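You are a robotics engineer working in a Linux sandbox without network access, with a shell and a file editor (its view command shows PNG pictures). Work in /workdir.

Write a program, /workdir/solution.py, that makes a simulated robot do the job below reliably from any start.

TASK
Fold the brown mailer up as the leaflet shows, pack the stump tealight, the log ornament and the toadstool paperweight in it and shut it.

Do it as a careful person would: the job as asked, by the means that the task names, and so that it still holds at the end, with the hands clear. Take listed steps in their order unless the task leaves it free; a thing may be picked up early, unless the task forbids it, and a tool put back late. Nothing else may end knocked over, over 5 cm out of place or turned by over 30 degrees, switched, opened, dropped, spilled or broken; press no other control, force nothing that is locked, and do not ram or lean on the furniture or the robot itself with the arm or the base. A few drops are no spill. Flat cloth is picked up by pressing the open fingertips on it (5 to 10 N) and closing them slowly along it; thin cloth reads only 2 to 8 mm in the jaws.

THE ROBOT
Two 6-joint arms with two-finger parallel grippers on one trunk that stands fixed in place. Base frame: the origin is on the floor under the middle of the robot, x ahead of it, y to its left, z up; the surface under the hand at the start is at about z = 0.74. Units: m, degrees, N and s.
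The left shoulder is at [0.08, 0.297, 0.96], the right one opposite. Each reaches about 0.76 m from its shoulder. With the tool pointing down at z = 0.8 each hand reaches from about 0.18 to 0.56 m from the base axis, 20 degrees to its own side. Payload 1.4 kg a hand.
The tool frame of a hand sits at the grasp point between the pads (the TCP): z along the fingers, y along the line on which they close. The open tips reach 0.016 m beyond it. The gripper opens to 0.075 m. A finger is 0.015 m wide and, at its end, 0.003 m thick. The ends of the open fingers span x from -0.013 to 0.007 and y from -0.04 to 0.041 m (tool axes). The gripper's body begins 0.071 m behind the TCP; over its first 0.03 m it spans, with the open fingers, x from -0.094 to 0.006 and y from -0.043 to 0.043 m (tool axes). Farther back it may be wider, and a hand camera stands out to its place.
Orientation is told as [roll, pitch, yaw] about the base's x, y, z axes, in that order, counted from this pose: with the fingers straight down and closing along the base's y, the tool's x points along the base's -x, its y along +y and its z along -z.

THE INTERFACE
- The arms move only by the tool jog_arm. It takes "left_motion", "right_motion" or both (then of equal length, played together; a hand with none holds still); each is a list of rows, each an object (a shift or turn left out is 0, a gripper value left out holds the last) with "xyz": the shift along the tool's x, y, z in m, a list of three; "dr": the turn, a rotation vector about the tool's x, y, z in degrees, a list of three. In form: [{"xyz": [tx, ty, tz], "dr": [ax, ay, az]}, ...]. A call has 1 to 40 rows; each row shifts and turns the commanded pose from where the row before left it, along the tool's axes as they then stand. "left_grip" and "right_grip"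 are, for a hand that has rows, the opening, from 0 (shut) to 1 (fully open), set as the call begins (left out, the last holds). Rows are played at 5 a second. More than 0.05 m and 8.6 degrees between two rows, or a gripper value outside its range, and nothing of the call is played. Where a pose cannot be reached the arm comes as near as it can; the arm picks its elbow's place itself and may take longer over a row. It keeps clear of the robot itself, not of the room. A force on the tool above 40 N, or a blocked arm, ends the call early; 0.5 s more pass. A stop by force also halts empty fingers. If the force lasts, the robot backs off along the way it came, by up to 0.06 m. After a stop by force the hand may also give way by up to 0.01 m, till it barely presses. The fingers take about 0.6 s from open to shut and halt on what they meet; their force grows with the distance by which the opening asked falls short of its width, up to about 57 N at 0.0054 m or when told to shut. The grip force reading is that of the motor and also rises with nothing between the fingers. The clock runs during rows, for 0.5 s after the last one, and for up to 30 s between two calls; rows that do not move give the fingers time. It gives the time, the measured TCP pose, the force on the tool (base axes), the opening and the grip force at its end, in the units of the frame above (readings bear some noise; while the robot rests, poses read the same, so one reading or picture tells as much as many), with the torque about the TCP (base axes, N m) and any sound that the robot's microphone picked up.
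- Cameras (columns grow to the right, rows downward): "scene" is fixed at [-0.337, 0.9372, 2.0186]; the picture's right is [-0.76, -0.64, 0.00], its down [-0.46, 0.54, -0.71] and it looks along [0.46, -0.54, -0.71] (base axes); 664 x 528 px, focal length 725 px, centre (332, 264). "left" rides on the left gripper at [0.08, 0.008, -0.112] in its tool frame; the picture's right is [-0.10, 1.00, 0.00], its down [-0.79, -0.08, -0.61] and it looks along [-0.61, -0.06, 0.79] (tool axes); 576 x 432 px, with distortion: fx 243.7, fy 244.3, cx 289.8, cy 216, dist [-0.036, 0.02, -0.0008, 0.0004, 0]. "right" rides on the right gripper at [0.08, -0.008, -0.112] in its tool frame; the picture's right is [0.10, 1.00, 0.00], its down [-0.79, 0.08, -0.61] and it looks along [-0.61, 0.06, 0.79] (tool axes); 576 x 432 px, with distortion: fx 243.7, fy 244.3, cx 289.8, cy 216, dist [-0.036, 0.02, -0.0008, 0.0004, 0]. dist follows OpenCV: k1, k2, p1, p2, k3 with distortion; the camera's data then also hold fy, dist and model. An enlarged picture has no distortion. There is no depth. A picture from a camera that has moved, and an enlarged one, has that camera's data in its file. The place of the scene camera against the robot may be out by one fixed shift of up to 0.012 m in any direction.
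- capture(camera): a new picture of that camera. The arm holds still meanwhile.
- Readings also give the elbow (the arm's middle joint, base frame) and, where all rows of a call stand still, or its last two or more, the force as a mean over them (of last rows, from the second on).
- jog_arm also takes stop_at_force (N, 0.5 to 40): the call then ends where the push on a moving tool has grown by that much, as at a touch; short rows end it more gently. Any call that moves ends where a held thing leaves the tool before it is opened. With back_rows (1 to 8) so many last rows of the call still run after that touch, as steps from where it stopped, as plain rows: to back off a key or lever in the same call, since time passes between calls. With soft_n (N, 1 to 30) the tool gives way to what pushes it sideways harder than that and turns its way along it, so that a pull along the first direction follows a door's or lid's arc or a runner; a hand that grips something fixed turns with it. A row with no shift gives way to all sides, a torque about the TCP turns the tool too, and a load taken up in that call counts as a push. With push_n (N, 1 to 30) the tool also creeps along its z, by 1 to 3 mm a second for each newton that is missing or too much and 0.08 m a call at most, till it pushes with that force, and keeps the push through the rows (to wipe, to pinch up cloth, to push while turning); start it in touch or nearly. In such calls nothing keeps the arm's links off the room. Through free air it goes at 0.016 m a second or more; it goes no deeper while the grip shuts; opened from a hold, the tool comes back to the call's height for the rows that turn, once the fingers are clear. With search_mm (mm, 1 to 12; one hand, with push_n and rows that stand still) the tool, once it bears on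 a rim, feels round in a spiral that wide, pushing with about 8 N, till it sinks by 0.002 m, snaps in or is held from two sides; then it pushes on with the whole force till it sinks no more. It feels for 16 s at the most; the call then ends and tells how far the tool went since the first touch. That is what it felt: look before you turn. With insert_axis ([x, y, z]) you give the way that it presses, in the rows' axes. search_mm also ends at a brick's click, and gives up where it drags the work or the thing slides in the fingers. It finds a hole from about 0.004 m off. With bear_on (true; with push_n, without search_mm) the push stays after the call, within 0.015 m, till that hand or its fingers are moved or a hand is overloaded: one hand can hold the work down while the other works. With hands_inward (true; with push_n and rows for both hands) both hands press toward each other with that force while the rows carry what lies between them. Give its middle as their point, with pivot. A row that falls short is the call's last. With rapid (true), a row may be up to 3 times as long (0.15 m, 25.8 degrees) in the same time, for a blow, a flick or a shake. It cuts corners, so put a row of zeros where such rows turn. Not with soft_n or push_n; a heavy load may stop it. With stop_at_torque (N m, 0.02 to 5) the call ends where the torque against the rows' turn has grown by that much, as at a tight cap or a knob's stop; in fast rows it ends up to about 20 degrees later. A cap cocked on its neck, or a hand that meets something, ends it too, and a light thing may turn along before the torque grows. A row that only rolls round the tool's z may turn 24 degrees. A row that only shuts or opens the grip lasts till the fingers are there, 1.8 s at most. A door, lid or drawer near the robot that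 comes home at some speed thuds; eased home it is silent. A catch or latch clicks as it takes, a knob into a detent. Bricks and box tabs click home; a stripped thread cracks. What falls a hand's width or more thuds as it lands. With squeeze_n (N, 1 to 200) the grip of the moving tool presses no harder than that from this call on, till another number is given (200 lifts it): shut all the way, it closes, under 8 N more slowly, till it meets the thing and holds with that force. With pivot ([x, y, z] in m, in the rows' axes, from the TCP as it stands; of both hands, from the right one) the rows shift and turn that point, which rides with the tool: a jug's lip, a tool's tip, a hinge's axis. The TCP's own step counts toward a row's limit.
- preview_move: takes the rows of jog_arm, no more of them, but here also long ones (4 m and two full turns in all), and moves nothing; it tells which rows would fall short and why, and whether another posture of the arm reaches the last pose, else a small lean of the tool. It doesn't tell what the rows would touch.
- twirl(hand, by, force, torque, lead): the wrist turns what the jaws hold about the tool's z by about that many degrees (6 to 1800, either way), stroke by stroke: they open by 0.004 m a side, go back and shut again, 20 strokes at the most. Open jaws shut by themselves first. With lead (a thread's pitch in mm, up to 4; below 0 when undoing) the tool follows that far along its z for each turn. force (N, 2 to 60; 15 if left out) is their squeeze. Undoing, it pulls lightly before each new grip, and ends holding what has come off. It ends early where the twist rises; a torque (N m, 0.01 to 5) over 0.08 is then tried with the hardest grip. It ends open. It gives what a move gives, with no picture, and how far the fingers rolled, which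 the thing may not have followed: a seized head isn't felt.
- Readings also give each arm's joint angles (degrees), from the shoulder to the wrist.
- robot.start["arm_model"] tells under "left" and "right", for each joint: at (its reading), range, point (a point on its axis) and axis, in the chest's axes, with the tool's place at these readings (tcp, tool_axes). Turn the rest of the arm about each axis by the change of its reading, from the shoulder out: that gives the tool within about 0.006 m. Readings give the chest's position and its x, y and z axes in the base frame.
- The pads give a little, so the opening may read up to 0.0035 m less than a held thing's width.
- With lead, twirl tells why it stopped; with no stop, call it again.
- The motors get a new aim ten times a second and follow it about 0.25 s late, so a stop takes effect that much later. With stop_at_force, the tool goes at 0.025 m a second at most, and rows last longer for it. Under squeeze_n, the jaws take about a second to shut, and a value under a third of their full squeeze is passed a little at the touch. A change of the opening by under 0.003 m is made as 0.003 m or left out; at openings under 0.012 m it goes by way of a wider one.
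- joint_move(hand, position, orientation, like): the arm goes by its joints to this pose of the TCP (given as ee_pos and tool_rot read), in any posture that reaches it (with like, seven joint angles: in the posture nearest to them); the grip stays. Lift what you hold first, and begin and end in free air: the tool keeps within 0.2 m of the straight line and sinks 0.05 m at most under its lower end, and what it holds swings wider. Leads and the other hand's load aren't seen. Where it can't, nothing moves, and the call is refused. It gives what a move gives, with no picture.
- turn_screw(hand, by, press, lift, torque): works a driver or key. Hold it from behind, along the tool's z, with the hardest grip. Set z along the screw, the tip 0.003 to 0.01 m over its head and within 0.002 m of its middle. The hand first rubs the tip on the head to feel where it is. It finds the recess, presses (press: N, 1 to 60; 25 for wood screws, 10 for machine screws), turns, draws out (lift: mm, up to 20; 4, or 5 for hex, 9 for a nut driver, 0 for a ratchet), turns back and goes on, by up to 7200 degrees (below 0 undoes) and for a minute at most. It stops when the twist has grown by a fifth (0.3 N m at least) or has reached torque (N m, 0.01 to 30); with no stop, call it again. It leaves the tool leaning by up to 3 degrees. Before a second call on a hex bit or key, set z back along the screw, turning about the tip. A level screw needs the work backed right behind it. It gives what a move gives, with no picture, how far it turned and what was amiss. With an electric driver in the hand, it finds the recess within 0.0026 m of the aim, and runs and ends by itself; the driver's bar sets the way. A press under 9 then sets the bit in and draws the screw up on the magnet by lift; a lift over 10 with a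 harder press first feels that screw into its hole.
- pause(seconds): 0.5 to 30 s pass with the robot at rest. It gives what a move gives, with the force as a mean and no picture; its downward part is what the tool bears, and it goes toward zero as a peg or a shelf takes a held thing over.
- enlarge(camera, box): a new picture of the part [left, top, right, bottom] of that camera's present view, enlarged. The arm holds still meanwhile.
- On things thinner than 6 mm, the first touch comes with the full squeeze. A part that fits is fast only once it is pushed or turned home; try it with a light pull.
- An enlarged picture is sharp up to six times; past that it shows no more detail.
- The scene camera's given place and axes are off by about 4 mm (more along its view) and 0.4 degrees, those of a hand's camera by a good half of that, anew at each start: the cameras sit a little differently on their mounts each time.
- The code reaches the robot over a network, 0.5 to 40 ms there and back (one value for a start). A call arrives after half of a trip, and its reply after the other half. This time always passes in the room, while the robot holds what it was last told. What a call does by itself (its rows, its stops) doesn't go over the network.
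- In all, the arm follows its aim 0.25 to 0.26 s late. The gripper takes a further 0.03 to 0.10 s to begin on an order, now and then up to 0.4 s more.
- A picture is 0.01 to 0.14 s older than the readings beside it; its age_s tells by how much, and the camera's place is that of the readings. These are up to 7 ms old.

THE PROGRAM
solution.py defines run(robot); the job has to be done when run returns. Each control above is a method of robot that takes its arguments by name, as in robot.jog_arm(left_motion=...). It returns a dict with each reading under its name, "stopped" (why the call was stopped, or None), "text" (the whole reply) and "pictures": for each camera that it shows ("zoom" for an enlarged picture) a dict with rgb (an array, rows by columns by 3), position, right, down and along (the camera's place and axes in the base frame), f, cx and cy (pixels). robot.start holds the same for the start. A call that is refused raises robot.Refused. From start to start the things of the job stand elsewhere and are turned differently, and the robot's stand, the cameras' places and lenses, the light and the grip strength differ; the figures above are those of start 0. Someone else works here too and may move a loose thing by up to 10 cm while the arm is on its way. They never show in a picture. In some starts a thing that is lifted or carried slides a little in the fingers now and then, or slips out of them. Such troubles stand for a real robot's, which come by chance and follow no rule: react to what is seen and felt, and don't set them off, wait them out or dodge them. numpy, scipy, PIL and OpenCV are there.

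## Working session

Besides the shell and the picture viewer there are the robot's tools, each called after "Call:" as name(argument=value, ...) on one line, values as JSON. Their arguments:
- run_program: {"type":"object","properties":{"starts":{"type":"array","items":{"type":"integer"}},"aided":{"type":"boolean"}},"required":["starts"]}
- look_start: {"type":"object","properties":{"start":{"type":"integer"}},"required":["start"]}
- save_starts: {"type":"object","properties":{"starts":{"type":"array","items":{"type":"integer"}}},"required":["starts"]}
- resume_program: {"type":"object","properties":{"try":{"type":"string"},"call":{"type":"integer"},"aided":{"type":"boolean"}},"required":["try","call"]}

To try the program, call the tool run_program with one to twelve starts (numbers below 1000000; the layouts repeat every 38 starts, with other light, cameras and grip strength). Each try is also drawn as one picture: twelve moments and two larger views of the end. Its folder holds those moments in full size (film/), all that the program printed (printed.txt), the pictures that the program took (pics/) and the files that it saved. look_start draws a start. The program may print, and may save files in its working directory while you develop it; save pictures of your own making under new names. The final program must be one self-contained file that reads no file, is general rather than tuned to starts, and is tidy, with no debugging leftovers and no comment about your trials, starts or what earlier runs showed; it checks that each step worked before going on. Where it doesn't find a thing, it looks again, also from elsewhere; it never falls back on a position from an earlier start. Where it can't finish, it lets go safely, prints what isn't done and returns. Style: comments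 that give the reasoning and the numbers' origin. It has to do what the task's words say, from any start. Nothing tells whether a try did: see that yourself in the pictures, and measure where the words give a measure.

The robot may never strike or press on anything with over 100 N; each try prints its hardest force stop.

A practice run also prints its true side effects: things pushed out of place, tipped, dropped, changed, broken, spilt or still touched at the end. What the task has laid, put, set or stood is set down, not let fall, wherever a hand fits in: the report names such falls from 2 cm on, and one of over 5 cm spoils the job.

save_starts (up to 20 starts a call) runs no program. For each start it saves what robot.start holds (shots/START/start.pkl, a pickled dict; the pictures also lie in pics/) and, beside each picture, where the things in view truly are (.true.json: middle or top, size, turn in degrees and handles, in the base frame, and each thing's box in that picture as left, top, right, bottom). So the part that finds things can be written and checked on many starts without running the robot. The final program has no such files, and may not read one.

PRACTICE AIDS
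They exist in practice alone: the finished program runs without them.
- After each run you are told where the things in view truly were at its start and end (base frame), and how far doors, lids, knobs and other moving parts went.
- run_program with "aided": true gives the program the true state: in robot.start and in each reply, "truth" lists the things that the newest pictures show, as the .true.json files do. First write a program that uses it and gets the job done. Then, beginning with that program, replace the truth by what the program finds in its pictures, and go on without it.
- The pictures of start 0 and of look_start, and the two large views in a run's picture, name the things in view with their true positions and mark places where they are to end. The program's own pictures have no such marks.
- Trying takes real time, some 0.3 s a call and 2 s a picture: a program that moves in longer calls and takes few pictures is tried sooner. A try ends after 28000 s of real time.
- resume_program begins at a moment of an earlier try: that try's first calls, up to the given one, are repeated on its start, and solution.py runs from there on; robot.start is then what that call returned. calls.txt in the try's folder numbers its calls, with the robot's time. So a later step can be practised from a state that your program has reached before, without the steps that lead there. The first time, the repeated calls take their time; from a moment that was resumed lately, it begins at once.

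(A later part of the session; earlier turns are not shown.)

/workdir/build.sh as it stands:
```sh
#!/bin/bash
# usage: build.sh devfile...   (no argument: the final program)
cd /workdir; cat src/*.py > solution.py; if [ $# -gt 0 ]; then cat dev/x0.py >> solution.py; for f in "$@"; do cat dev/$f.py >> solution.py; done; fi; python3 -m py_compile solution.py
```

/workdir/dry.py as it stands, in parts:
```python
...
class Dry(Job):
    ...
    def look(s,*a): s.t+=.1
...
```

```bash
cd /workdir && for s in 22 26 ; do echo "=== $s"; sed -n '/MARK inner_walls/,$p' runs/056_start$s/log.txt | grep -v MARGIN | sed 's/ fe-:[0-9]* be-:[0-9]* o-:4[0-9] t-:[0-9] i-:2[0-9]//' | head -$([ $s = 22 ] && echo 28 || echo 82) | cut -c1-190; done
```

```text
=== 22
MARK inner_walls 237 377s
TRY roll the inner walls down 0 237
  380s front_clamped:238 L (-69,60,95)>(-72,64,92) F(3,0,0) w39.9 | F:70 B:62 fe+:89 o+:44 t+:7 i+:21 (409,2,-90,0)
  382s front_clamped:239 L (-54,45,27)>(-56,45,26) F(4,-1,-1) w39.9 | F:70 B:62 fe+:89 o+:44 t+:7 i+:21 (409,2,-90,0)
  385s front_clamped:240 L (-54,45,27)>(-55,45,27) F(0,0,0) w2.1 | F:90 B:65 fe+:89 o+:44 t+:7 i+:21 (407,2,-91,0)
  386s front_clamped:241 L (-100,89,-21)>(-54,49,25) F(1,-1,-20) w2.1 | F:90 B:65 fe+:89 o+:44 t+:7 i+:21 (407,2,-91,0)
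  390s straighten_back:242 R (130,105,108)>(133,104,111) F(1,-1,0) w0.0 | F:90 B:65 lid:-2 be+:83 (407,2,-91,0)
  392s straighten_back:243 R (46,105,108)>(55,107,110) F(-5,-1,0) w0.0 | base:2 F:91 be+:88 w+:10 o+:43 t+:7 i+:21 (407,2,-91,2)
  394s straighten_back:244 R (20,190,135)>(23,190,134) F(-1,-1,0) w0.0 | F:90 B:85 fe+:89 t+:7 i+:21 (407,2,-91,0)
  395s crease_top:245 R (0,149,64)>(3,152,64) F(0,0,0) w0.0 | F:90 fe+:89 be+:83 o+:43 t+:7 i+:21 fe-:89 be-:89 o-:43 t-:5 (408,2,-91,0)
  397s crease_top:246 R (-8,77,74)>(-2,85,77) F(-1,-4,-4) w0.0 | F:90 fe+:90 be+:90 o+:90 t+:16 i+:30 fe-:89 be-:89 o-:43 t-:5 (408,2,-91,0)
  398s crease_top:247 R (-16,73,63)>(-2,81,73) F(0,-5,-6) w0.0 | F:90 fe+:93 be+:92 o+:91 t+:28 i+:40 fe-:89 be-:89 o-:43 t-:5 (408,2,-91,0)
  399s crease_top:248 R (-32,76,33)>(-7,71,59) F(-2,0,-2) w0.0 | F:90 fe+:90 be+:90 o+:90 t+:70 i+:42 fe-:89 be-:89 o-:43 t-:5 (408,2,-91,0)
  400s crease_top:249 R (-53,88,-3)>(-8,71,54) F(1,-5,-14) w0.0 | F:90 fe+:90 be+:90 o+:90 t+:87 i+:30 fe-:89 be-:89 o-:43 t-:5 (408,2,-91,0)
  401s crease_top:250 R (-80,106,-35)>(-12,72,49) F(3,-6,-25) w0.0 | F:90 fe+:91 be+:90 o+:90 t+:90 i+:28 fe-:89 be-:89 o-:43 t-:5 (408,2,-91,0)
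  405s crease_top:251 R (0,215,100)>(1,216,100) F(3,3,-1) w0.0 | F:90 B:84 o+:49 t+:48 i+:22 (408,2,-91,0)
  406s roll_side:252 R (0,166,75)>(3,167,75) F(-2,-1,1) w58.1 | F:90 fe+:89 be+:83 o+:49 t+:48 i+:22 fe-:89 be-:89 o-:43 t-:5 (408,2,-91,0)
  410s roll_side:253 R (-9,109,19)>(0,96,30) F(-3,2,-1) w58.4 | F:90 fe+:89 be+:90 o+:88 t+:90 i+:58 fe-:89 be-:89 o-:43 t-:5 (408,2,-91,0)
  412s roll_side:254 R (32,95,16)>(38,85,22) F(1,2,-2) w39.5 | F:90 B:84 fe+:89 be+:89 o+:89 t+:90 i+:64 fe-:89 be-:89 o-:43 (408,2,-91,0)
  413s roll_side:255 R (11,109,-12)>(35,86,17) F(-1,1,-8) w39.5 | F:90 B:84 fe+:89 be+:89 o+:89 t+:90 i+:66 fe-:89 be-:89 o-:43 (408,1,-91,0)
  417s roll_side:256 R (11,109,-12)>(36,87,18) F(2,-2,-11) w25.9 | F:90 B:84 fe+:95 be+:92 o+:91 t+:85 i+:78 fe-:89 be-:89 o-:43 (408,2,-91,0)
!! WITHDRAW ['act:1987', 'lock_side:1633', 'roll_side:1617', 'pinch:864']
  420s withdraw:259 L (-54,48,25)>(-55,46,26) F(0,0,0) w22.0 R (36,87,18)>(38,85,22) F(0,0,-1) w42.0 | F:85 B:84 fe+:89 be+:89 o+:88 t+:73 i+:79 fe-:89 be-:89 o-:43 (409,-1,-90,0)
  421s withdraw:260 L (-54,65,50)>(-54,64,48) F(0,0,1) w22.0 R (12,85,36)>(15,84,35) F(-1,1,1) w42.0 | base:4 F:85 B:84 fe+:89 be+:89 o+:87 t+:73 i+:74 fe-:89 be-:89 o-:42 t-:5 (394,-1,-97,4
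  424s stand_by:261 L (-41,200,150)>(-42,198,150) F(4,-1,0) w22.0 R (-39,200,150)>(-40,199,151) F(-2,1,-1) w42.0 | F:84 B:82 lid:-2 fe+:89 be+:83 o+:50 t+:52 i+:48 (324,-96,-62,0)
  427s stand_by:264 L (-41,200,150)>(-41,198,150) F(0,-1,-1) w22.0 R (-39,200,150)>(-39,200,150) F(0,0,1) w42.0 | F:84 B:82 lid:-2 fe+:89 be+:83 o+:50 t+:52 i+:48 (324,-96,-62,0)
SEE 265  0.35 0.29 0.27 (355,-107,-103) moved (-67,-110,-12) o+=107/50 | err B:-6 o+:57 t+:-49 i+:-18
  430s shift_box:268 R (-55,-30,80)>(-53,-29,83) F(0,3,-1) w38.8 | F:84 B:82 lid:-2 fe+:89 (324,-96,-62,0)
=== 26
MARK inner_walls 229 358s
TRY roll the inner walls down 0 229
  360s front_clamped:230 L (-70,60,95)>(-72,61,95) F(0,-1,0) w40.0 | F:68 B:61 fe+:89 o+:42 t+:7 i+:26 (423,8,-90,0)
  362s front_clamped:231 L (-54,45,27)>(-55,42,29) F(-1,0,-2) w40.0 | F:68 B:61 fe+:89 o+:42 t+:7 i+:26 (423,8,-90,0)
  364s front_clamped:232 L (-54,45,27)>(-54,42,30) F(1,0,0) w2.2 | F:89 B:64 fe+:89 o+:42 t+:7 i+:26 (422,8,-91,0)
  366s front_clamped:233 L (-100,88,-20)>(-57,44,27) F(2,-1,-20) w2.2 | F:90 B:64 fe+:89 o+:42 t+:7 i+:26 (422,8,-91,0)
  370s straighten_back:234 R (130,105,108)>(131,107,111) F(3,0,-1) w0.0 | F:90 B:66 be+:83 (422,8,-91,0)
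  371s straighten_back:235 R (46,105,108)>(53,108,109) F(-2,1,-2) w0.0 | F:91 be+:88 w+:12 o+:41 t+:7 i+:26 (422,8,-91,1)
  373s straighten_back:236 R (20,190,135)>(20,191,132) F(-2,-1,0) w0.0 | F:90 B:84 fe+:89 t+:7 i+:26 (422,8,-91,0)
  375s crease_top:237 R (0,151,63)>(1,152,65) F(-2,0,0) w0.0 | F:90 fe+:89 be+:83 o+:41 t+:7 i+:26 fe-:89 be-:89 o-:43 t-:6 (422,8,-91,0)
  377s crease_top:238 R (-8,77,73)>(-3,83,76) F(1,-5,-2) w0.0 | F:90 fe+:90 be+:90 o+:90 t+:16 i+:37 fe-:89 be-:89 o-:43 t-:6 (422,8,-91,0)
  377s crease_top:239 R (-16,73,63)>(-3,79,72) F(3,-4,-6) w0.0 | F:90 fe+:92 be+:91 o+:90 t+:24 i+:47 fe-:89 be-:89 o-:43 t-:6 (422,8,-91,0)
  379s crease_top:240 R (-32,76,33)>(-11,70,57) F(0,0,-5) w0.0 | F:90 fe+:90 be+:89 o+:89 t+:60 i+:54 fe-:89 be-:89 o-:43 t-:6 (422,8,-91,0)
  380s crease_top:241 R (-53,88,-3)>(-12,68,51) F(0,-1,-13) w0.0 | F:90 fe+:90 be+:92 o+:90 t+:83 i+:36 fe-:89 be-:89 o-:43 t-:6 (422,8,-91,0)
  381s crease_top:242 R (-81,107,-35)>(-14,68,47) F(2,-3,-23) w0.0 | F:90 fe+:91 be+:93 o+:90 t+:86 i+:35 fe-:89 be-:89 o-:43 t-:6 (422,8,-91,0)
  384s crease_top:243 R (0,215,100)>(0,217,99) F(3,2,-1) w0.0 | F:90 B:83 fe+:89 t+:46 i+:27 (422,8,-91,0)
  386s roll_side:244 R (0,166,75)>(2,166,76) F(-1,-1,1) w58.6 | F:90 fe+:89 be+:83 o+:50 t+:46 i+:27 fe-:89 be-:89 o-:43 t-:6 (422,8,-91,0)
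  390s roll_side:245 R (-9,109,19)>(-1,97,30) F(1,3,-3) w58.6 | F:90 fe+:89 be+:89 o+:88 t+:88 i+:61 fe-:89 be-:89 o-:43 t-:6 (422,8,-91,0)
  391s roll_side:246 R (32,95,16)>(35,84,22) F(2,1,-2) w39.7 | F:90 B:83 fe+:89 be+:89 o+:88 t+:87 i+:65 fe-:89 be-:89 o-:43 (422,8,-91,0)
  392s roll_side:247 R (11,109,-12)>(32,86,15) F(0,2,-6) w39.7 | F:90 B:84 fe+:89 be+:89 o+:89 t+:89 i+:68 fe-:89 be-:89 o-:43 (422,8,-91,0)
  396s roll_side:248 R (11,109,-12)>(32,86,16) F(2,-2,-11) w24.2 | F:90 B:84 fe+:95 be+:92 o+:91 t+:81 i+:84 fe-:89 be-:89 o-:43 (423,8,-91,0)
  398s roll_side:249 R (-31,136,-53)>(29,86,11) F(2,-2,-25) w23.9 | F:90 B:84 fe+:95 be+:92 o+:90 t+:82 i+:84 fe-:89 be-:89 o-:43 (423,8,-91,0)
  400s roll_side:250 R (-50,149,-68)>(25,88,4) F(2,-2,-28) w24.2 | F:90 B:84 fe+:92 be+:91 o+:90 t+:82 i+:84 fe-:89 be-:89 o-:43 (423,8,-91,0)
  402s roll_side:251 R (16,105,-5)>(32,86,16) F(1,-1,-8) w23.9 | F:90 B:84 fe+:92 be+:91 o+:90 t+:81 i+:84 fe-:89 be-:89 o-:43 (423,8,-91,0)
  403s roll_side:252 R (16,105,-5)>(32,87,17) F(0,0,-5) w30.1 | F:90 B:84 fe+:89 be+:89 o+:89 t+:84 i+:79 fe-:89 be-:89 o-:43 (423,8,-91,0)
  405s roll_side:253 R (-24,132,-47)>(30,86,11) F(2,0,-19) w30.1 | F:90 B:84 fe+:89 be+:89 o+:89 t+:91 i+:72 fe-:89 be-:89 o-:43 (423,8,-91,0)
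  408s roll_side:254 R (-40,190,140)>(-39,191,141) F(-1,1,0) w29.8 | F:90 B:84 fe+:89 t+:52 i+:48 (423,8,-91,0)
  410s front_clamped:255 L (-54,45,27)>(-54,41,30) F(1,-1,-1) w2.2 | F:89 B:84 fe+:89 t+:52 i+:48 (423,8,-91,0)
  411s front_clamped:256 L (-54,45,27)>(-54,42,29) F(1,0,-1) w30.1 | F:83 B:84 fe+:89 t+:52 i+:48 (423,8,-91,0)
  412s front_clamped:257 L (-50,170,140)>(-51,168,136) F(0,0,1) w30.1 | fe+:89 o+:52 t+:52 i+:48 (423,8,-91,0)
  414s stand_by:258 L (-42,200,150)>(-42,197,150) F(4,-1,2) w30.1 R (-38,200,150)>(-37,202,150) F(0,-1,0) w29.8 | fe+:89 be+:83 o+:52 t+:52 i+:48 fe-:89 o-:43 t-:6 i-:28 (423,8,-91,0)
SEE 259  0.37 0.47 0.52 (422,6,-91) moved (0,2,0) o+=49/52 | err 
TRY roll the inner walls down 1 261
  417s front_clamped:262 L (-55,60,95)>(-56,61,95) F(-2,0,0) w40.0 | F:83 t+:52 i+:48 (423,8,-91,0)
  418s front_clamped:263 L (-54,45,27)>(-55,43,29) F(0,-1,0) w40.0 | F:83 B:84 fe+:89 t+:52 i+:48 (423,8,-91,0)
  421s front_clamped:264 L (-54,45,27)>(-54,43,27) F(-1,0,0) w2.2 | F:90 B:81 fe+:89 t+:52 i+:48 (423,8,-91,0)
  422s front_clamped:265 L (-100,88,-20)>(-56,46,26) F(1,-1,-19) w2.2 | F:90 B:80 fe+:89 t+:52 i+:48 (423,8,-91,0)
  426s straighten_back:266 R (130,105,108)>(131,107,111) F(0,0,0) w0.0 | F:90 B:80 be+:83 i+:48 (423,7,-91,0)
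  427s straighten_back:267 R (46,105,108)>(58,108,111) F(-5,0,0) w0.0 | base:3 F:92 be+:86 w+:9 o+:51 t+:52 i+:48 (423,7,-91,3)
  429s straighten_back:268 R (20,190,135)>(20,191,133) F(-2,0,0) w0.0 | F:90 B:84 o+:51 t+:52 i+:48 (423,7,-91,0)
  431s crease_top:269 R (0,118,67)>(2,119,70) F(0,-1,-2) w0.0 | F:90 fe+:89 be+:83 o+:51 t+:52 i+:48 fe-:89 be-:89 o-:43 t-:6 (423,7,-91,0)
  433s crease_top:270 R (-7,77,43)>(2,73,60) F(0,-1,-4) w0.0 | F:90 fe+:89 be+:124 o+:80 t+:61 i+:52 fe-:89 be-:89 o-:43 t-:6 (423,7,-91,0)
  434s crease_top:271 R (-16,73,63)>(-10,73,65) F(-1,1,1) w0.0 | F:90 fe+:89 be+:86 o+:64 t+:61 i+:54 fe-:89 be-:89 o-:43 t-:6 (423,7,-91,0)
  435s crease_top:272 R (-32,76,32)>(-12,69,60) F(1,0,-6) w0.0 | F:90 fe+:89 be+:97 o+:69 t+:59 i+:57 fe-:89 be-:89 o-:43 t-:6 (423,7,-91,0)
  436s crease_top:273 R (-53,89,-4)>(-12,64,53) F(-2,2,-11) w0.0 | F:90 fe+:89 be+:112 o+:76 t+:51 i+:65 fe-:89 be-:89 o-:43 t-:6 (423,7,-91,0)
  437s crease_top:274 R (-81,108,-36)>(-14,64,47) F(-2,4,-16) w0.0 | F:90 fe+:89 be+:120 o+:80 t+:50 i+:67 fe-:89 be-:89 o-:43 t-:6 (423,7,-91,0)
  440s crease_top:275 R (0,215,100)>(0,217,98) F(3,2,-2) w0.0 | F:90 B:84 o+:52 t+:52 i+:48 (423,7,-91,0)
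  442s roll_side:276 R (0,166,75)>(2,166,77) F(1,0,-1) w58.3 | F:90 fe+:89 be+:83 o+:52 t+:52 i+:48 fe-:89 be-:89 o-:43 t-:6 (423,7,-91,0)
  446s roll_side:277 R (-9,109,19)>(-1,75,41) F(3,3,-7) w58.6 | F:90 B:89 fe+:91 be+:125 o+:90 t+:37 i+:80 fe-:89 be-:89 o-:43 (423,7,-91,0)
  447s roll_side:278 R (32,95,16)>(48,74,46) F(7,-3,-10) w46.8 | F:89 B:89 fe+:105 be+:122 o+:91 t+:30 i+:89 fe-:89 o-:43 (426,8,-89,0)
  448s roll_side:279 R (11,109,-12)>(47,74,44) F(6,-1,-13) w45.9 | F:89 B:89 fe+:110 be+:120 o+:91 t+:30 i+:91 fe-:89 be-:89 o-:43 (426,8,-89,0)
  452s roll_side:280 R (11,109,-12)>(36,91,19) F(2,-2,-10) w11.2 | F:89 B:86 fe+:90 be+:90 o+:90 t+:69 i+:111 fe-:89 be-:89 o-:43 (426,8,-89,0)
  455s roll_side:281 R (-30,137,-53)>(33,91,14) F(2,-3,-22) w11.5 | F:89 B:86 fe+:90 be+:90 o+:90 t+:71 i+:109 fe-:89 be-:89 o-:43 (426,8,-89,0)
  457s roll_side:282 R (-49,150,-68)>(29,93,8) F(1,-2,-25) w12.1 | F:89 B:86 fe+:90 be+:90 o+:90 t+:74 i+:106 fe-:89 be-:89 o-:43 (426,8,-89,0)
  459s roll_side:283 R (16,105,-5)>(37,91,19) F(0,-2,-6) w12.1 | F:89 B:86 fe+:90 be+:90 o+:90 t+:76 i+:104 fe-:89 be-:89 o-:43 (426,8,-89,0)
  460s roll_side:284 R (16,105,-5)>(37,91,19) F(0,0,-4) w30.1 | F:90 B:86 fe+:90 be+:90 o+:90 t+:78 i+:101 fe-:89 be-:89 o-:43 (426,8,-89,0)
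!! #285 jog_arm 6 heard: click, click
  462s roll_side:285 R (-24,132,-47)>(34,90,13) F(-1,0,-17) w30.1 | F:89 B:88 fe+:90 be+:90 o+:90 t+:88 i+:93 fe-:89 be-:89 o-:43 (426,8,-89,0)
  465s roll_side:286 R (-40,190,140)>(-39,192,140) F(5,1,0) w30.1 | F:90 B:88 fe+:90 (426,8,-89,0)
  467s front_clamped:287 L (-54,45,27)>(-52,42,27) F(1,-1,0) w2.2 | F:90 B:88 fe+:90 (426,8,-89,0)
  468s front_clamped:288 L (-54,45,27)>(-53,43,26) F(0,0,0) w30.4 | F:90 B:88 fe+:90 (426,8,-89,0)
  469s front_clamped:289 L (-50,170,140)>(-52,166,136) F(2,-1,1) w30.4 | fe+:90 o+:90 t+:86 i+:93 (426,8,-89,0)
  471s stand_by:290 L (-43,199,150)>(-44,196,149) F(3,-1,1) w30.4 R (-37,201,150)>(-36,201,151) F(1,0,0) w30.1 | fe+:90 o+:90 t+:86 i+:93 (426,8,-89,0)
SEE 291  0.39 0.57 0.52 (425,6,-90) moved (3,1,1) o+=88/90 | err 
TRY roll the inner walls down 0 293
  474s front_clamped:294 R (-54,60,95)>(-54,63,96) F(2,-1,0) w40.0 | F:90 fe+:90 be+:90 o+:90 t+:86 i+:93 t-:6 i-:28 (426,8,-89,0)
  475s front_clamped:295 R (-54,45,27)>(-52,45,31) F(0,0,0) w40.0 | F:90 B:88 fe+:90 be+:90 o+:90 t+:86 i+:93 t-:6 i-:28 (426,8,-89,0)
  478s front_clamped:296 R (-54,45,27)>(-54,45,30) F(1,0,-1) w2.2 | F:90 B:88 fe+:90 be+:90 o+:90 t+:86 i+:93 t-:6 i-:28 (427,8,-89,0)
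  479s front_clamped:297 R (-101,90,-22)>(-56,48,25) F(2,-2,-20) w2.2 | F:90 B:88 fe+:90 be+:90 o+:90 t+:86 i+:93 t-:6 i-:28 (427,8,-89,0)
  482s crease_top:298 L (0,148,66)>(0,146,68) F(-3,-1,1) w0.0 | F:90 fe+:90 be+:90 o+:90 t+:86 i+:93 (427,8,-89,0)
  484s crease_top:299 L (-8,77,74)>(-5,82,76) F(0,-5,-2) w0.0 | F:90 fe+:90 o+:90 t+:86 i+:93 fe-:90 be-:90 o-:90 t-:16 i-:40 (427,8,-89,0)
  485s crease_top:300 L (-16,73,63)>(-5,70,77) F(1,-3,-4) w0.0 | F:90 fe+:90 o+:90 t+:86 i+:93 fe-:90 be-:90 o-:90 t-:21 i-:51 (427,8,-89,0)
  486s crease_top:301 L (-32,75,33)>(-9,66,62) F(-2,-1,-6) w0.0 | F:90 fe+:90 o+:90 t+:86 i+:93 fe-:90 be-:90 o-:90 t-:34 i-:79 (427,8,-89,0)
  487s crease_top:302 L (-52,86,-2)>(-10,64,55) F(-1,0,-12) w0.0 | F:90 fe+:90 o+:90 t+:86 i+:93 fe-:90 be-:90 o-:90 t-:86 i-:39 (427,8,-89,0)
  488s crease_top:303 L (-79,104,-33)>(-14,64,51) F(0,-1,-21) w0.0 | F:90 fe+:90 be+:90 o+:90 t+:86 i+:93 fe-:90 be-:90 o-:90 t-:99 i-:39 (427,8,-89,0)
  492s crease_top:304 L (0,215,100)>(-3,213,99) F(2,2,0) w0.0 | F:90 B:88 fe+:90 be+:90 o+:90 t+:86 i+:93 t-:53 i-:39 (427,8,-89,0)
  493s roll_side:305 L (0,166,75)>(-1,162,73) F(-1,0,0) w58.0 | F:90 fe+:90 be+:90 o+:90 t+:86 i+:93 fe-:89 o-:49 t-:53 i-:39 (427,8,-89,0)
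  497s roll_side:306 L (-9,109,20)>(1,78,42) F(4,2,-9) w59.2 | F:90 fe+:90 o+:90 t+:86 i+:93 fe-:89 be-:107 o-:78 t-:45 i-:76 (427,8,-89,0)
!! #307 jog_arm 5 stopped in row 5 (left hand): the held thing left the tool; the commanded pose is now the measured one
  500s roll_side:309 L (22,82,19)>(22,81,19) F(1,-1,0) w40.0 | F:89 fe+:90 be+:90 o+:90 t+:86 i+:93 fe-:89 be-:89 o-:88 t-:51 i-:100 (432,10,-91,1)
!! WITHDRAW ['lock_side:1633', 'roll_side:1615', 'move:1959', 'move:812']
  503s withdraw:312 L (22,81,19)>(22,81,19) F(0,0,0) w60.1 R (-50,42,30)>(-49,43,30) F(0,0,0) w22.3 | F:89 fe+:90 be+:90 o+:90 t+:86 i+:93 fe-:89 be-:89 o-:84 t-:47 i-:86 (432,10,-91,0)
```

```bash
cd /workdir && for s in 25 5 3 29 0; do echo "=== $s"; grep -v '^  [0-9]' runs/056_start$s/log.txt | sed '/MARK inner_walls/q' | grep -v '^TRY.* 0 [0-9]*$' | grep -v '^MARK\|^CAL\|^PLAN' | cut -c1-170; done
```

```text
=== 25
SEE 41  0.73 0.76 0.66 (372,23,-74) moved (-1,0,0)  | err 
PARK toadstool paperweight (540,-202,0)
SEE 59  0.73 0.77 0.75 (372,24,-74) moved (0,0,0)  | err 
SEE 68  0.61 0.70 0.67 (355,-28,-20) moved (-35,7,-20)  | err 
SEE 77  0.64 0.75 0.67 (376,-36,-7) moved (-14,-1,-7)  | err 
SEE 86  0.65 0.74 0.70 (385,-38,-3) moved (-5,-3,-3)  | err 
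SEE 91  0.66 0.60 (385,-39,-3) moved (0,-1,0) base=0/0 B=0/0 | err 
SEE 98  0.57 0.61 (385,-39,-3) moved (0,-1,0) base=13/13 B=12/13 | err 
SEE 109  0.61 0.62 0.65 (382,-34,-3) moved (-2,5,1) base=2/2 B=13/14 F=20/21 | err 
SEE 126  0.61 0.54 0.64 (382,-35,-3) moved (-1,-1,0) B=85/84 be+=-25/-27 be-=-25/-27 | err 
SEE 141  0.59 0.59 0.53 (381,-33,-3) moved (0,1,0) F=78/82 fe+=-28/-14 fe-=-12/-14 | err fe+:-14
SEE 151  0.51 0.68 0.64 (422,-4,-90) moved (2,-4,0)  | err 
SEE 167  0.52 0.65 0.69 (422,-4,-90) moved (0,0,0) be-=88/89 fe-=85/89 F=67/69 B=76/76 | err 
SEE 183  0.52 0.62 0.67 (422,-4,-90) moved (1,0,0) be+=85/84 fe+=88/89 F=64/66 B=62/62 | err 
SEE 193  0.44 0.56 (422,-5,-90) moved (0,-1,0) i-=25/27 | err 
SEE 201  0.48 0.47 0.56 (423,-5,-90) moved (0,0,0) o-=44/44 i-=33/28 | err 
SEE 211  0.53 0.61 (423,-5,-90) moved (0,0,0) i+=16/18 | err 
SEE 219  0.47 0.49 0.50 (423,-5,-90) moved (0,0,0) o+=44/45 i+=23/20 | err 
=== 5
SEE 45  0.66 0.68 0.81 (434,21,-108) moved (0,0,0)  | err 
PARK toadstool paperweight (418,-338,0)
!! WITHDRAW ['park:1990', 'park:1221', 'take:1182', 'pinch:864']
!! SEARCH toadstool paperweight
SEE 66  0.64 0.67 0.79 (434,21,-108) moved (0,0,0)  | err 
PARK stump tealight (397,274,0)
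SEE 84  0.65 0.76 0.78 (434,21,-108) moved (0,0,0)  | err 
PARK log ornament (633,193,34)
SEE 103  0.65 0.73 0.77 (434,21,-108) moved (0,0,0)  | err 
SEE 112  0.50 0.50 0.58 (393,25,-166) moved (3,-10,14)  | err 
SEE 121  0.52 0.38 0.53 (391,29,-175) moved (1,-6,5)  | err 
SEE 130  0.51 0.46 0.52 (391,31,-178) moved (1,-4,2)  | err 
SEE 135  0.54 0.46 (391,31,-178) moved (0,0,0) base=0/0 B=0/0 | err 
SEE 142  0.45 0.53 (391,32,-177) moved (0,1,0) base=15/15 B=14/15 | err 
SEE 153  0.49 0.49 0.46 (389,27,-178) moved (-2,-5,-1) base=2/2 B=14/15 F=19/21 | err 
SEE 170  0.44 0.48 0.38 (387,27,-178) moved (-1,0,0) B=84/84 be+=-31/-29 be-=-27/-29 | err 
SEE 184  0.45 0.44 0.38 (387,26,-178) moved (0,-1,0) F=76/79 fe+=-27/-9 fe-=-28/0 | err fe+:-18 fe-:-28
SEE 194  0.47 0.59 0.55 (423,3,-90) moved (3,3,0)  | err fe+:-16 fe-:-18
SEE 210  0.53 0.64 0.62 (424,3,-90) moved (0,1,0) be-=88/89 fe-=87/89 F=63/66 B=75/77 | err fe+:-13
SEE 226  0.55 0.60 0.65 (424,3,-90) moved (0,0,0) be+=80/84 fe+=83/90 F=61/63 B=60/62 | err fe+:-7
SEE 236  0.54 0.58 (423,3,-90) moved (-1,0,0) i-=20/24 | err fe+:-7
SEE 244  0.46 0.54 0.57 (424,3,-90) moved (1,0,0) o-=42/44 i-=27/25 | err fe+:-7
SEE 254  0.32 0.54 (423,3,-90) moved (-1,0,0) i+=27/26 | err fe+:-8
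SEE 262  0.40 0.49 0.49 (424,3,-90) moved (1,0,0) o+=42/44 i+=31/27 | err fe+:-6
=== 3
SEE 41  0.76 0.57 0.73 (383,-119,-118) moved (0,0,0)  | err 
PARK stump tealight (268,56,0)
SEE 59  0.77 0.71 0.76 (382,-119,-118) moved (0,0,0)  | err 
SEE 68  0.72 0.58 0.69 (346,-8,-162) moved (-4,-43,18)  | err 
SEE 77  0.68 0.61 0.69 (346,18,-173) moved (-4,-17,7)  | err 
SEE 86  0.68 0.64 0.69 (346,24,-176) moved (-4,-11,4)  | err 
SEE 91  0.68 0.56 (346,25,-176) moved (0,1,0) base=0/0 B=0/0 | err 
SEE 98  0.67 0.61 (346,27,-176) moved (0,1,0) base=5/6 B=5/6 | err 
!! WITHDRAW ['achieve:1765', 'act:1987', 'start_walls:1426']
SEE 108  0.62 0.58 0.58 (346,26,-176) moved (0,-1,0) base=7/6 B=6/6 F=-3/-1 | err 
TRY start the front and back walls 1 110
SEE 113  0.65 0.54 (346,27,-176) moved (0,1,0) base=6/6 B=6/6 | err 
SEE 120  0.56 0.48 (346,27,-176) moved (-1,0,0) base=16/11 B=15/11 | err F:-15
SEE 131  0.61 0.61 0.61 (344,22,-176) moved (-2,-5,-1) base=1/1 B=11/12 F=20/21 | err 
SEE 149  0.49 0.60 0.45 (344,22,-176) moved (-1,1,0) B=84/86 be+=-32/-33 be-=-31/-33 | err 
SEE 164  0.35 0.33 0.22 (344,20,-176) moved (0,-2,0) F=82/82 fe+=-18/-21 fe-=-24/-21 | err 
SEE 174  0.41 0.64 0.60 (424,2,-91) moved (4,2,-1)  | err 
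SEE 190  0.51 0.61 0.65 (424,3,-91) moved (0,0,0) be-=90/90 fe-=85/89 F=72/74 B=73/76 | err 
SEE 206  0.48 0.59 0.57 (424,2,-91) moved (0,0,0) be+=82/85 fe+=83/89 F=67/70 B=59/63 | err fe+:-6
SEE 216  0.54 0.46 (424,3,-91) moved (0,0,0) i-=25/28 | err 
SEE 224  0.50 0.49 0.54 (424,3,-91) moved (0,0,0) o-=43/44 i-=29/28 | err 
SEE 234  0.33 0.50 (424,2,-91) moved (0,0,0) i+=25/27 | err 
SEE 242  0.43 0.43 0.50 (424,4,-91) moved (0,1,0) o+=42/43 i+=36/28 | err i+:7
=== 29
SEE 43  0.59 0.70 0.57 (395,-58,-80) moved (1,0,0)  | err 
PARK stump tealight (535,191,0)
SEE 61  0.56 0.71 0.58 (395,-58,-80) moved (0,0,0)  | err 
SEE 70  0.61 0.58 0.50 (379,-35,-14) moved (-11,0,-14)  | err 
SEE 79  0.59 0.55 0.48 (388,-35,-4) moved (-2,0,-4)  | err 
SEE 84  0.63 0.43 (387,-36,-4) moved (0,-1,0) base=0/0 B=-1/0 | err 
SEE 91  0.57 0.52 (387,-37,-4) moved (0,-1,0) base=14/14 B=14/14 | err 
SEE 102  0.52 0.49 0.48 (386,-33,-3) moved (-2,4,0) base=2/2 B=13/13 F=19/21 | err 
SEE 119  0.49 0.43 0.47 (384,-32,-4) moved (-1,1,0) B=85/84 be+=-22/-24 be-=-28/-24 | err 
SEE 134  0.48 0.34 0.39 (384,-32,-4) moved (0,1,0) F=79/82 fe+=-26/-15 fe-=-25/-15 | err fe+:-11 fe-:-10
SEE 144  0.53 0.61 0.69 (419,-4,-90) moved (-1,-4,0)  | err 
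SEE 160  0.49 0.65 0.70 (419,-5,-90) moved (0,0,0) be-=89/89 fe-=89/88 F=68/70 B=75/75 | err 
SEE 176  0.52 0.60 0.69 (420,-5,-90) moved (0,0,0) be+=84/84 fe+=88/89 F=65/67 B=61/62 | err 
SEE 186  0.37 0.60 (419,-5,-90) moved (0,0,0) i-=22/24 | err 
SEE 194  0.44 0.58 0.60 (419,-5,-90) moved (0,0,0) o-=39/42 i-=34/25 | err i-:9
SEE 204  0.47 0.62 (420,-5,-90) moved (0,0,0) i+=16/18 | err i-:9
SEE 212  0.45 0.52 0.53 (420,-5,-90) moved (0,0,0) o+=43/45 i+=25/20 | err i-:8
=== 0
SEE 41  0.61 0.77 0.62 (445,117,-66) moved (-4,2,1)  | err 
SEE 50  0.41 0.66 0.59 (387,-12,-9) moved (-3,23,-9)  | err 
SEE 59  0.42 0.68 0.65 (394,-29,-2) moved (4,6,-2)  | err 
SEE 64  0.53 0.54 (394,-30,-2) moved (0,-1,0) base=0/0 B=0/0 | err 
SEE 71  0.49 0.60 (393,-30,-2) moved (0,0,0) base=14/14 B=14/14 | err 
SEE 82  0.37 0.58 0.58 (392,-25,-2) moved (-1,5,0) base=2/2 B=13/13 F=19/21 | err 
SEE 102  0.32 0.32 0.42 (391,-26,-2) moved (-1,0,0) B=92/87 be+=-33/-27 be-=-23/-27 | err be+:-6
SEE 117  0.36 0.30 0.28 (393,-28,-3) moved (2,-2,-1) F=81/82 fe+=-28/-15 fe-=-15/-15 | err B:13 fe+:-13
SEE 127  0.31 0.44 0.48 (424,1,-89) moved (4,1,1)  | err B:12 fe+:-11 be+:-7
SEE 143  0.32 0.48 0.64 (424,2,-89) moved (1,1,0) be-=87/89 fe-=87/88 F=70/71 B=76/77 | err fe+:-9
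PARK toadstool paperweight (466,-320,0)
SEE 161  0.33 0.48 0.64 (424,2,-89) moved (0,0,0)  | err 
SEE 177  0.34 0.60 0.66 (425,0,-89) moved (1,-2,0) be+=87/88 fe+=83/89 F=65/67 B=64/65 | err fe+:-6
SEE 187  0.40 0.57 (426,2,-89) moved (1,2,0) i-=23/26 | err 
SEE 195  0.32 0.57 0.59 (426,1,-89) moved (0,-1,0) o-=40/43 i-=34/27 | err be-:-6 i-:7
SEE 205  0.41 0.61 (426,1,-90) moved (0,0,0) i+=24/25 | err i-:6
SEE 213  0.28 0.55 0.53 (425,1,-89) moved (-1,0,0) o+=42/43 i+=31/26 | err 
```

```bash
cd /workdir && for s in 25 5 3 29 0; do echo "=== $s"; sed -n '/MARK inner_walls/,/WITHDRAW\|SEE/p' runs/056_start$s/log.txt | grep 'crease_top\|roll_side\|!!\|SEE' | sed 's/ fe-:.*(/ (/' | grep -v ',149,\|,151,\|,150,\|,77,7' | cut -c1-150; done
```

```text
=== 25
  364s crease_top:230 R (-8,78,76)>(-4,85,77) F(1,-4,0) w0.0 | F:89 fe+:90 be+:90 o+:90 t+:14 i+:28 (426,-4,-90,0)
  365s crease_top:231 R (-16,73,63)>(-4,80,73) F(1,-6,-4) w0.0 | F:89 fe+:92 be+:92 o+:91 t+:31 i+:37 (426,-4,-90,0)
  366s crease_top:232 R (-32,75,33)>(-11,69,58) F(-1,-1,-4) w0.0 | F:89 fe+:90 be+:90 o+:90 t+:74 i+:39 (426,-4,-90,0)
  368s crease_top:233 R (-52,86,-2)>(-11,69,54) F(2,-4,-15) w0.0 | F:89 fe+:90 be+:90 o+:90 t+:92 i+:26 (426,-4,-90,0)
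  369s crease_top:234 R (-79,103,-33)>(-13,70,50) F(2,-4,-23) w0.0 | F:89 fe+:90 be+:90 o+:90 t+:93 i+:25 (426,-4,-90,0)
  372s crease_top:235 R (0,215,100)>(0,215,100) F(4,3,0) w0.0 | F:89 B:85 o+:49 t+:49 i+:20 (426,-4,-90,0)
  373s roll_side:236 R (0,166,75)>(0,167,74) F(0,-1,0) w58.0 | F:89 fe+:89 be+:84 o+:49 t+:49 i+:20 (426,-4,-90,0)
  377s roll_side:237 R (-9,109,20)>(0,96,31) F(-1,1,-2) w58.4 | F:89 fe+:89 be+:90 o+:88 t+:92 i+:53 (426,-4,-90,0)
  379s roll_side:238 R (32,95,16)>(36,84,23) F(1,1,-2) w40.8 | F:89 B:84 fe+:89 be+:89 o+:89 t+:93 i+:58 (426,-4,-90,0)
  380s roll_side:239 R (10,108,-12)>(33,88,17) F(0,2,-6) w40.8 | F:89 B:84 fe+:89 be+:90 o+:89 t+:93 i+:64 (426,-4,-90,0)
  383s roll_side:240 R (10,108,-12)>(33,87,17) F(2,-2,-11) w25.6 | F:89 B:85 fe+:95 be+:93 o+:91 t+:85 i+:78 (427,-4,-90,0)
!! WITHDRAW ['act:1987', 'lock_side:1633', 'roll_side:1617', 'pinch:864']
=== 5
  408s crease_top:273 R (-9,76,71)>(-4,86,73) F(2,-5,-3) w0.0 | F:89 fe+:99 be+:94 o+:91 t+:20 i+:40 (420,8,-90,0)
  409s crease_top:274 R (-16,73,63)>(-3,82,72) F(1,-5,-4) w0.0 | F:89 fe+:104 be+:96 o+:91 t+:27 i+:43 (420,8,-90,0)
  410s crease_top:275 R (-32,75,32)>(-9,70,58) F(1,-2,-7) w0.0 | F:89 fe+:92 be+:91 o+:90 t+:66 i+:48 (420,8,-90,0)
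  411s crease_top:276 R (-53,88,-4)>(-8,70,53) F(1,-4,-16) w0.0 | F:89 fe+:90 be+:90 o+:90 t+:90 i+:30 (420,8,-90,0)
  412s crease_top:277 R (-81,106,-35)>(-10,72,50) F(2,-4,-22) w0.0 | F:89 fe+:90 be+:90 o+:90 t+:92 i+:30 (420,8,-90,0)
  415s crease_top:278 R (0,215,100)>(0,215,98) F(2,2,0) w0.0 | F:89 B:84 o+:49 t+:49 i+:28 (421,8,-90,0)
  416s roll_side:279 R (0,166,75)>(1,166,73) F(-1,-1,-1) w57.8 | F:89 fe+:90 be+:84 o+:49 t+:49 i+:28 (421,8,-90,0)
  421s roll_side:280 R (-9,109,19)>(-2,97,26) F(-2,4,-1) w58.0 | F:89 fe+:89 be+:89 o+:89 t+:95 i+:58 (421,8,-90,0)
  422s roll_side:281 R (32,95,16)>(34,85,22) F(0,1,-2) w40.2 | F:89 B:85 fe+:89 be+:89 o+:89 t+:95 i+:58 (421,8,-90,0)
  423s roll_side:282 R (10,109,-12)>(33,88,17) F(0,4,-6) w40.2 | F:89 B:85 fe+:89 be+:90 o+:89 t+:95 i+:62 (421,8,-90,0)
  426s roll_side:283 R (10,109,-12)>(33,87,18) F(2,-2,-12) w26.4 | F:89 B:85 fe+:95 be+:93 o+:91 t+:86 i+:77 (421,8,-90,0)
!! WITHDRAW ['act:1987', 'lock_side:1633', 'roll_side:1617', 'pinch:864']
=== 3
  392s crease_top:253 R (-9,76,71)>(-1,83,76) F(3,-4,-5) w0.0 | F:89 fe+:90 be+:90 o+:90 t+:16 i+:44 (424,2,-91,0)
  393s crease_top:254 R (-16,73,63)>(-1,76,76) F(-1,-4,-5) w0.0 | F:89 fe+:90 be+:90 o+:90 t+:18 i+:52 (424,2,-91,0)
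  394s crease_top:255 R (-32,76,32)>(-9,68,61) F(0,-2,-7) w0.0 | F:89 fe+:90 be+:90 o+:90 t+:28 i+:86 (424,2,-91,0)
  395s crease_top:256 R (-53,89,-4)>(-10,66,54) F(0,0,-11) w0.0 | F:89 fe+:90 be+:90 o+:90 t+:74 i+:52 (424,2,-91,0)
  396s crease_top:257 R (-81,107,-36)>(-11,68,49) F(1,-1,-22) w0.0 | F:89 fe+:89 be+:90 o+:89 t+:98 i+:43 (424,2,-91,0)
  400s crease_top:258 R (0,215,100)>(0,214,100) F(2,2,-1) w0.0 | F:89 B:86 o+:49 t+:51 i+:43 (424,2,-91,0)
  401s roll_side:259 R (0,166,75)>(1,164,75) F(1,1,0) w58.2 | F:89 fe+:89 be+:85 o+:49 t+:51 i+:43 (424,2,-91,0)
  405s roll_side:260 R (-9,109,19)>(-1,73,42) F(3,3,-8) w58.5 | F:89 B:92 fe+:89 be+:123 w+:-2 o+:88 t+:38 i+:82 (424,2,-91,0)
  407s roll_side:261 R (32,95,16)>(30,78,32) F(10,0,-10) w53.8 | F:88 B:89 fe+:89 be+:90 o+:82 t+:10 i+:115 (435,5,-88,0)
  408s roll_side:262 R (11,109,-12)>(29,77,23) F(4,2,-9) w49.4 | F:88 B:89 fe+:89 be+:89 o+:85 t+:7 i+:124 (435,5,-88,0)
  410s roll_side:263 R (11,109,-12)>(29,77,22) F(5,0,-12) w48.9 | F:88 B:89 fe+:89 be+:89 o+:85 t+:6 i+:125 (435,5,-88,0)
!! WITHDRAW ['act:1987', 'lock_side:1633', 'roll_side:1617', 'pinch:864']
=== 29
  354s crease_top:223 R (-8,78,75)>(-2,85,77) F(4,-6,-4) w0.0 | F:89 fe+:90 be+:91 o+:90 t+:17 i+:30 (425,-3,-90,0)
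  355s crease_top:224 R (-16,73,63)>(-2,78,75) F(-1,-3,-3) w0.0 | F:89 fe+:93 be+:92 o+:91 t+:33 i+:36 (425,-3,-90,0)
  356s crease_top:225 R (-32,75,34)>(-8,69,58) F(-2,0,-4) w0.0 | F:89 fe+:90 be+:90 o+:90 t+:75 i+:39 (425,-3,-90,0)
  357s crease_top:226 R (-52,86,-1)>(-8,70,54) F(3,-3,-14) w0.0 | F:89 fe+:90 be+:90 o+:90 t+:90 i+:27 (425,-3,-90,0)
  358s crease_top:227 R (-79,103,-32)>(-9,69,52) F(2,-5,-23) w0.0 | F:89 fe+:90 be+:90 o+:90 t+:92 i+:26 (425,-3,-90,0)
  361s crease_top:228 R (0,215,100)>(-1,214,99) F(3,3,1) w0.0 | F:89 B:84 o+:49 t+:49 i+:20 (425,-3,-90,0)
  362s roll_side:229 R (0,166,75)>(1,165,75) F(-2,-1,1) w58.5 | F:89 fe+:89 be+:85 o+:49 t+:49 i+:20 (425,-3,-90,0)
  366s roll_side:230 R (-9,109,20)>(0,95,31) F(-1,2,-3) w58.5 | F:89 fe+:89 be+:89 o+:88 t+:92 i+:54 (425,-3,-90,0)
  368s roll_side:231 R (32,95,16)>(35,85,22) F(1,2,-3) w40.0 | F:89 B:84 fe+:89 be+:89 o+:89 t+:92 i+:62 (425,-3,-90,0)
  369s roll_side:232 R (10,108,-11)>(34,86,17) F(-1,1,-7) w40.0 | F:89 B:84 fe+:89 be+:89 o+:89 t+:92 i+:65 (425,-3,-90,0)
  372s roll_side:233 R (10,108,-11)>(34,87,18) F(2,-2,-11) w27.0 | F:89 B:84 fe+:95 be+:93 o+:91 t+:87 i+:76 (425,-3,-90,0)
!! WITHDRAW ['act:1987', 'lock_side:1633', 'roll_side:1617', 'pinch:864']
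=== 0
  354s crease_top:224 R (-9,76,72)>(-4,84,75) F(2,-5,-4) w0.0 | F:90 fe+:90 be+:90 o+:90 t+:18 i+:38 (424,5,-90,0)
  355s crease_top:225 R (-16,72,63)>(-3,79,75) F(2,-3,-4) w0.0 | F:90 fe+:90 be+:90 o+:90 t+:26 i+:44 (424,5,-90,0)
  356s crease_top:226 R (-32,75,33)>(-8,69,60) F(-2,0,-5) w0.0 | F:90 fe+:90 be+:90 o+:90 t+:62 i+:52 (424,5,-90,0)
  357s crease_top:227 R (-52,86,-3)>(-8,68,54) F(1,-2,-14) w0.0 | F:90 fe+:90 be+:90 o+:90 t+:99 i+:27 (424,5,-90,0)
  358s crease_top:228 R (-80,104,-35)>(-10,69,52) F(2,-4,-21) w0.0 | F:90 fe+:90 be+:90 o+:90 t+:99 i+:27 (424,5,-90,0)
  361s crease_top:229 R (0,215,100)>(1,216,100) F(2,2,-1) w0.0 | F:90 B:88 t+:53 i+:27 (424,5,-90,0)
  362s roll_side:230 R (0,166,75)>(1,168,76) F(-1,1,-1) w57.4 | F:90 fe+:89 be+:88 o+:50 t+:53 i+:27 (424,5,-90,0)
  367s roll_side:231 R (-9,109,19)>(-2,95,26) F(0,3,-2) w57.8 | F:90 fe+:89 be+:89 o+:88 t+:89 i+:61 (425,5,-90,0)
  368s roll_side:232 R (32,95,16)>(36,86,22) F(0,0,-1) w40.1 | F:90 B:88 fe+:89 be+:89 o+:89 t+:98 i+:56 (425,5,-90,0)
  370s roll_side:233 R (10,108,-12)>(35,88,17) F(1,1,-9) w40.1 | F:90 B:88 fe+:89 be+:89 o+:89 t+:98 i+:59 (425,5,-90,0)
  373s roll_side:234 R (10,108,-12)>(35,86,19) F(1,-1,-10) w27.2 | F:90 B:88 fe+:94 be+:94 o+:91 t+:90 i+:72 (425,5,-90,0)
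!! WITHDRAW ['act:1987', 'lock_side:1633', 'roll_side:1617', 'pinch:864']
```

```bash
cd /workdir
cat resume.sh; cat dry.py; grep -n 'PLAN' runs/056_start*/log.txt | cut -c1-130; sed -n '/SEE 58/,/SEE 72/p' runs/056_start8/log.txt | cut -c1-200
```

```text
#!/bin/bash
# usage: resume.sh runprefix mark|callnumber devfile...
cd /workdir; r=$(ls -d runs/$1* | head -1); m=$2; shift; shift; ./build.sh "$@"
python3 - <<F
import zlib,base64,pickle
if '$m'.isdigit():
    f=open('$r/states.pkl','rb'); b=None
    while True:
        try: n,x=pickle.load(f)
        except EOFError: break
        if n==int('$m'): b=x
else: b=open('$r/mark_$m.pkl','rb').read()
open('solution.py','a').write('\nSTATE=%r\n'%base64.b64encode(zlib.compress(b)))
print('$r','call',pickle.loads(b)['call'])
F
"""Dry run: an exact robot; reports joint margins and clearances of every move."""
import sys,glob,builtins,json
exec(open('/workdir/col.py').read().split("if __name__")[0])
for f in sorted(glob.glob('/workdir/src/*.py'))[1:]: exec(open(f).read())
def ints(a): return '-' if a is None else '(' + ','.join('%d' % round(k) for k in a) + ')'
def panel_pieces(b):
    return {n:(np.c_[PANELS[n][3],np.zeros(len(PANELS[n][3]))]@R.T+t,1.5) for n,(R,t,_) in b.panels(b.x).items()}
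class Dry(Job):
    lim=dict(joint=3,card=3,table=15,chest=20,arms=40,things=5); skip=(); cards=True
    def __init__(s,x,y,yaw,angles={},things={},edge=200,foot=700):
        s.belief=b=Belief(); b.x[:]=0; b.x[b.at['mailer']]=x,y,yaw; s.set(angles); s.things={k:np.array(v,float) for k,v in things.items()}
        s.goal={h:(np.array([300,400*SIDE[h],950.]),attitude(0)) for h in HANDS}; s.w={h:0 for h in HANDS}; s.t=0; s.n=0; s.trim={h:np.zeros(3) for h in HANDS}
        s.reply={'time':0,'stopped':None,'text':''}; s.robot=s; s.clicks=0; s.held=s.taken=None
        s.table=np.pad(rim(np.array([(edge,-540),(900,-540),(900,650),(edge,650)],float),20)[0],((0,0),(0,1)),constant_values=TABLE)
        s.rear=np.where(abs(GRID[0,:,1])<180,foot,900.)
    def set(s,angles):
        for k,v in angles.items(): s.belief.x[s.belief.index(k)]=v
    def pose(s,h): return s.goal[h]
    def opening(s,h): return s.w[h] or 6
    def force(s,h): return np.zeros(3)
    def look(s,*a): s.t+=.1
    def measure(s,*a,**k): return []
    def note_things(s,v): return list(s.things)
    def pinch(s,h,sq,lo,hi,rest=5): s.w[h]=(lo+hi)/2; s.t+=.7+.2*rest; s.clicks+=lo==6
    def still_holding(s,n): pass
    def take(s,name,g): s.held=name; return super().take(name,g)
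    def move(s,paths,step=40,swing=8,grip=None,rest=0,**o):
        s.w.update(grip or {}); rep={}; s.t+=.7+.2*rest
        def note(k,v,what):
            if k not in rep or v<rep[k][0]: rep[k]=(v,what)
        P=panel_pieces(s.belief); P={k:v for k,v in P.items() if not k.startswith(s.skip or '#')}
        T={k[:3]:(laid(SHAPES[k],v),0) for k,v in s.things.items() if k!=s.held}
        for k in range(max([len(p) for p in paths.values()],default=0)):
            legs={h:(s.goal[h],paths[h][k] if k<len(paths.get(h,())) else s.goal[h]) for h in HANDS}
            s.t+=.2*max(1,np.ceil(max(max(np.linalg.norm(b[0]-a[0])/step,np.linalg.norm(turn_vector(a[1].T@b[1]))/swing) for a,b in legs.values())-.01))
            n=int(max(max(np.linalg.norm(b[0]-a[0])/25,np.linalg.norm(turn_vector(a[1].T@b[1]))/10) for a,b in legs.values()))+1
            for i in range(n):
                A={}
                for h,(a,b) in legs.items():
                    p,R=blend(a,b,(i+1)/n); J=joints(h,p,R); tag='%s%d'%(h[0],k)
                    if J is None: note('joint',-99,tag); continue
                    A[h]=arm_pieces(h,p,R,s.w[h])
                    if h not in paths: continue
                    m=np.minimum(J[0]-JOINT_RANGE[:,0],JOINT_RANGE[:,1]-J[0]); note('joint',m.min(),tag+' J%d'%(m.argmin()+1))
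                    if s.cards: d,pa,pb=nearest(A[h],P,skip=('tip+','tip-')); note('card',d,'%s %s/%s'%(tag,pa,pb))
                    if T: d,pa,pb=nearest(A[h],T); note('things',d,'%s %s/%s'%(tag,pa,pb))
                    for nm,(v,r) in A[h].items():
                        if nm in('upper','fore'): continue
                        if not nm.startswith('tip'): note('table',v[:,2].min()-r-TABLE,tag+' '+nm)
                        note('chest',off_chest(v)-r,tag+' '+nm)
                if len(A)==2 and s.cards:
                    d,pa,pb=nearest(A['left'],A['right']); note('arms',d,'%d %s/%s'%(k,pa,pb))
            for h in HANDS: s.goal[h]=legs[h][1]
        f=sys._getframe(1); f=f.f_back if f.f_code.co_name in('steer','brace') else f
        bad=['%s %.0f (%s)'%(k,v,w) for k,(v,w) in rep.items() if v<s.lim[k]]
        if bad: builtins.print('%s:%d'%(f.f_code.co_name,f.f_lineno),'; '.join(bad))
# commands under load lie beyond the true pose; the dry run checks the true poses
pressing=lambda hand,pose,point,force: pose
runs/056_start0/log.txt:14:PLAN [390. -35.   0.] [420.   0. -90.] foot [905. 905. 705. 720. 725. 725. 905.] table y -550.0 655.0 {
runs/056_start15/log.txt:14:PLAN [ 425.   35. -180.] [420.   0. -90.] foot [905. 905. 905. 905. 815. 815. 810.] table y -480.0 700
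runs/056_start20/log.txt:16:PLAN [390. -35.   0.] [420.   0. -90.] foot [905. 905. 725. 700. 700. 705. 725.] table y -585.0 620.0 
runs/056_start22/log.txt:14:PLAN [ 395.   35. -180.] [420.   0. -90.] foot [830. 785. 785. 780. 785. 905. 905.] table y -645.0 564
runs/056_start25/log.txt:14:PLAN [390. -35.   0.] [420.   0. -90.] foot [885. 660. 635. 655. 660. 685. 885.] table y -545.0 665.0 
runs/056_start26/log.txt:14:PLAN [ 390.   35. -180.] [420.   0. -90.] foot [905. 905. 905. 705. 685. 660. 635.] table y -495.0 700
runs/056_start29/log.txt:15:PLAN [390. -35.   0.] [420.   0. -90.] foot [710. 720. 735. 745. 905. 905. 905.] table y -650.0 555.0 
runs/056_start3/log.txt:14:PLAN [ 350.   35. -180.] [420.   0. -90.] foot [880. 890. 635. 600. 560. 525. 890.] table y -635.0 560.
runs/056_start5/log.txt:16:PLAN [ 390.   35. -180.] [420.   0. -90.] foot [905. 905. 760. 760. 755. 755. 905.] table y -605.0 605.
runs/056_start8/log.txt:14:PLAN [390. -35.   0.] [420.   0. -90.] foot [885. 885. 665. 655. 670. 675. 885.] table y -595.0 615.0 {
SEE 58  0.78 0.78 0.77 (364,35,-84) moved (0,0,0)  | err 
!! #61 jog_arm 10 right hand out of reach, approached as far as the arm can: row 10 (row 10: the arm would meet the robot's body; short by 0.017 m and 0.0 degrees)
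  53s slide_blank:63 L (165,59,20)>(166,60,20) F(0,0,0) w0.0 R (-81,111,33)>(-81,112,33) F(3,-1,-1) w11.9 |  (365,35,-84,0)
!! WITHDRAW ['bring:1827', 'slide_blank:1359', 'move:1959', 'move:812']
  56s withdraw:66 L (166,60,20)>(166,60,20) F(0,0,0) w20.0 R (-81,112,33)>(-81,112,33) F(0,0,0) w20.0 |  (365,35,-84,0)
  57s withdraw:67 L (159,73,47)>(160,72,44) F(-1,0,0) w20.0 R (-90,123,59)>(-90,122,60) F(-1,1,2) w20.0 |  (365,35,-84,0)
  59s stand_by:68 L (-8,252,150)>(-5,250,151) F(-4,0,-1) w20.0 R (-60,245,150)>(-61,245,148) F(0,1,1) w20.0 |  (365,35,-84,0)
  61s stand_by:71 L (-8,252,150)>(-7,252,150) F(0,0,0) w20.0 R (-60,245,150)>(-60,244,149) F(1,-2,0) w20.0 |  (365,35,-84,0)
SEE 72  0.77 0.79 0.59 (364,35,-84) moved (0,0,0)  | err 
```

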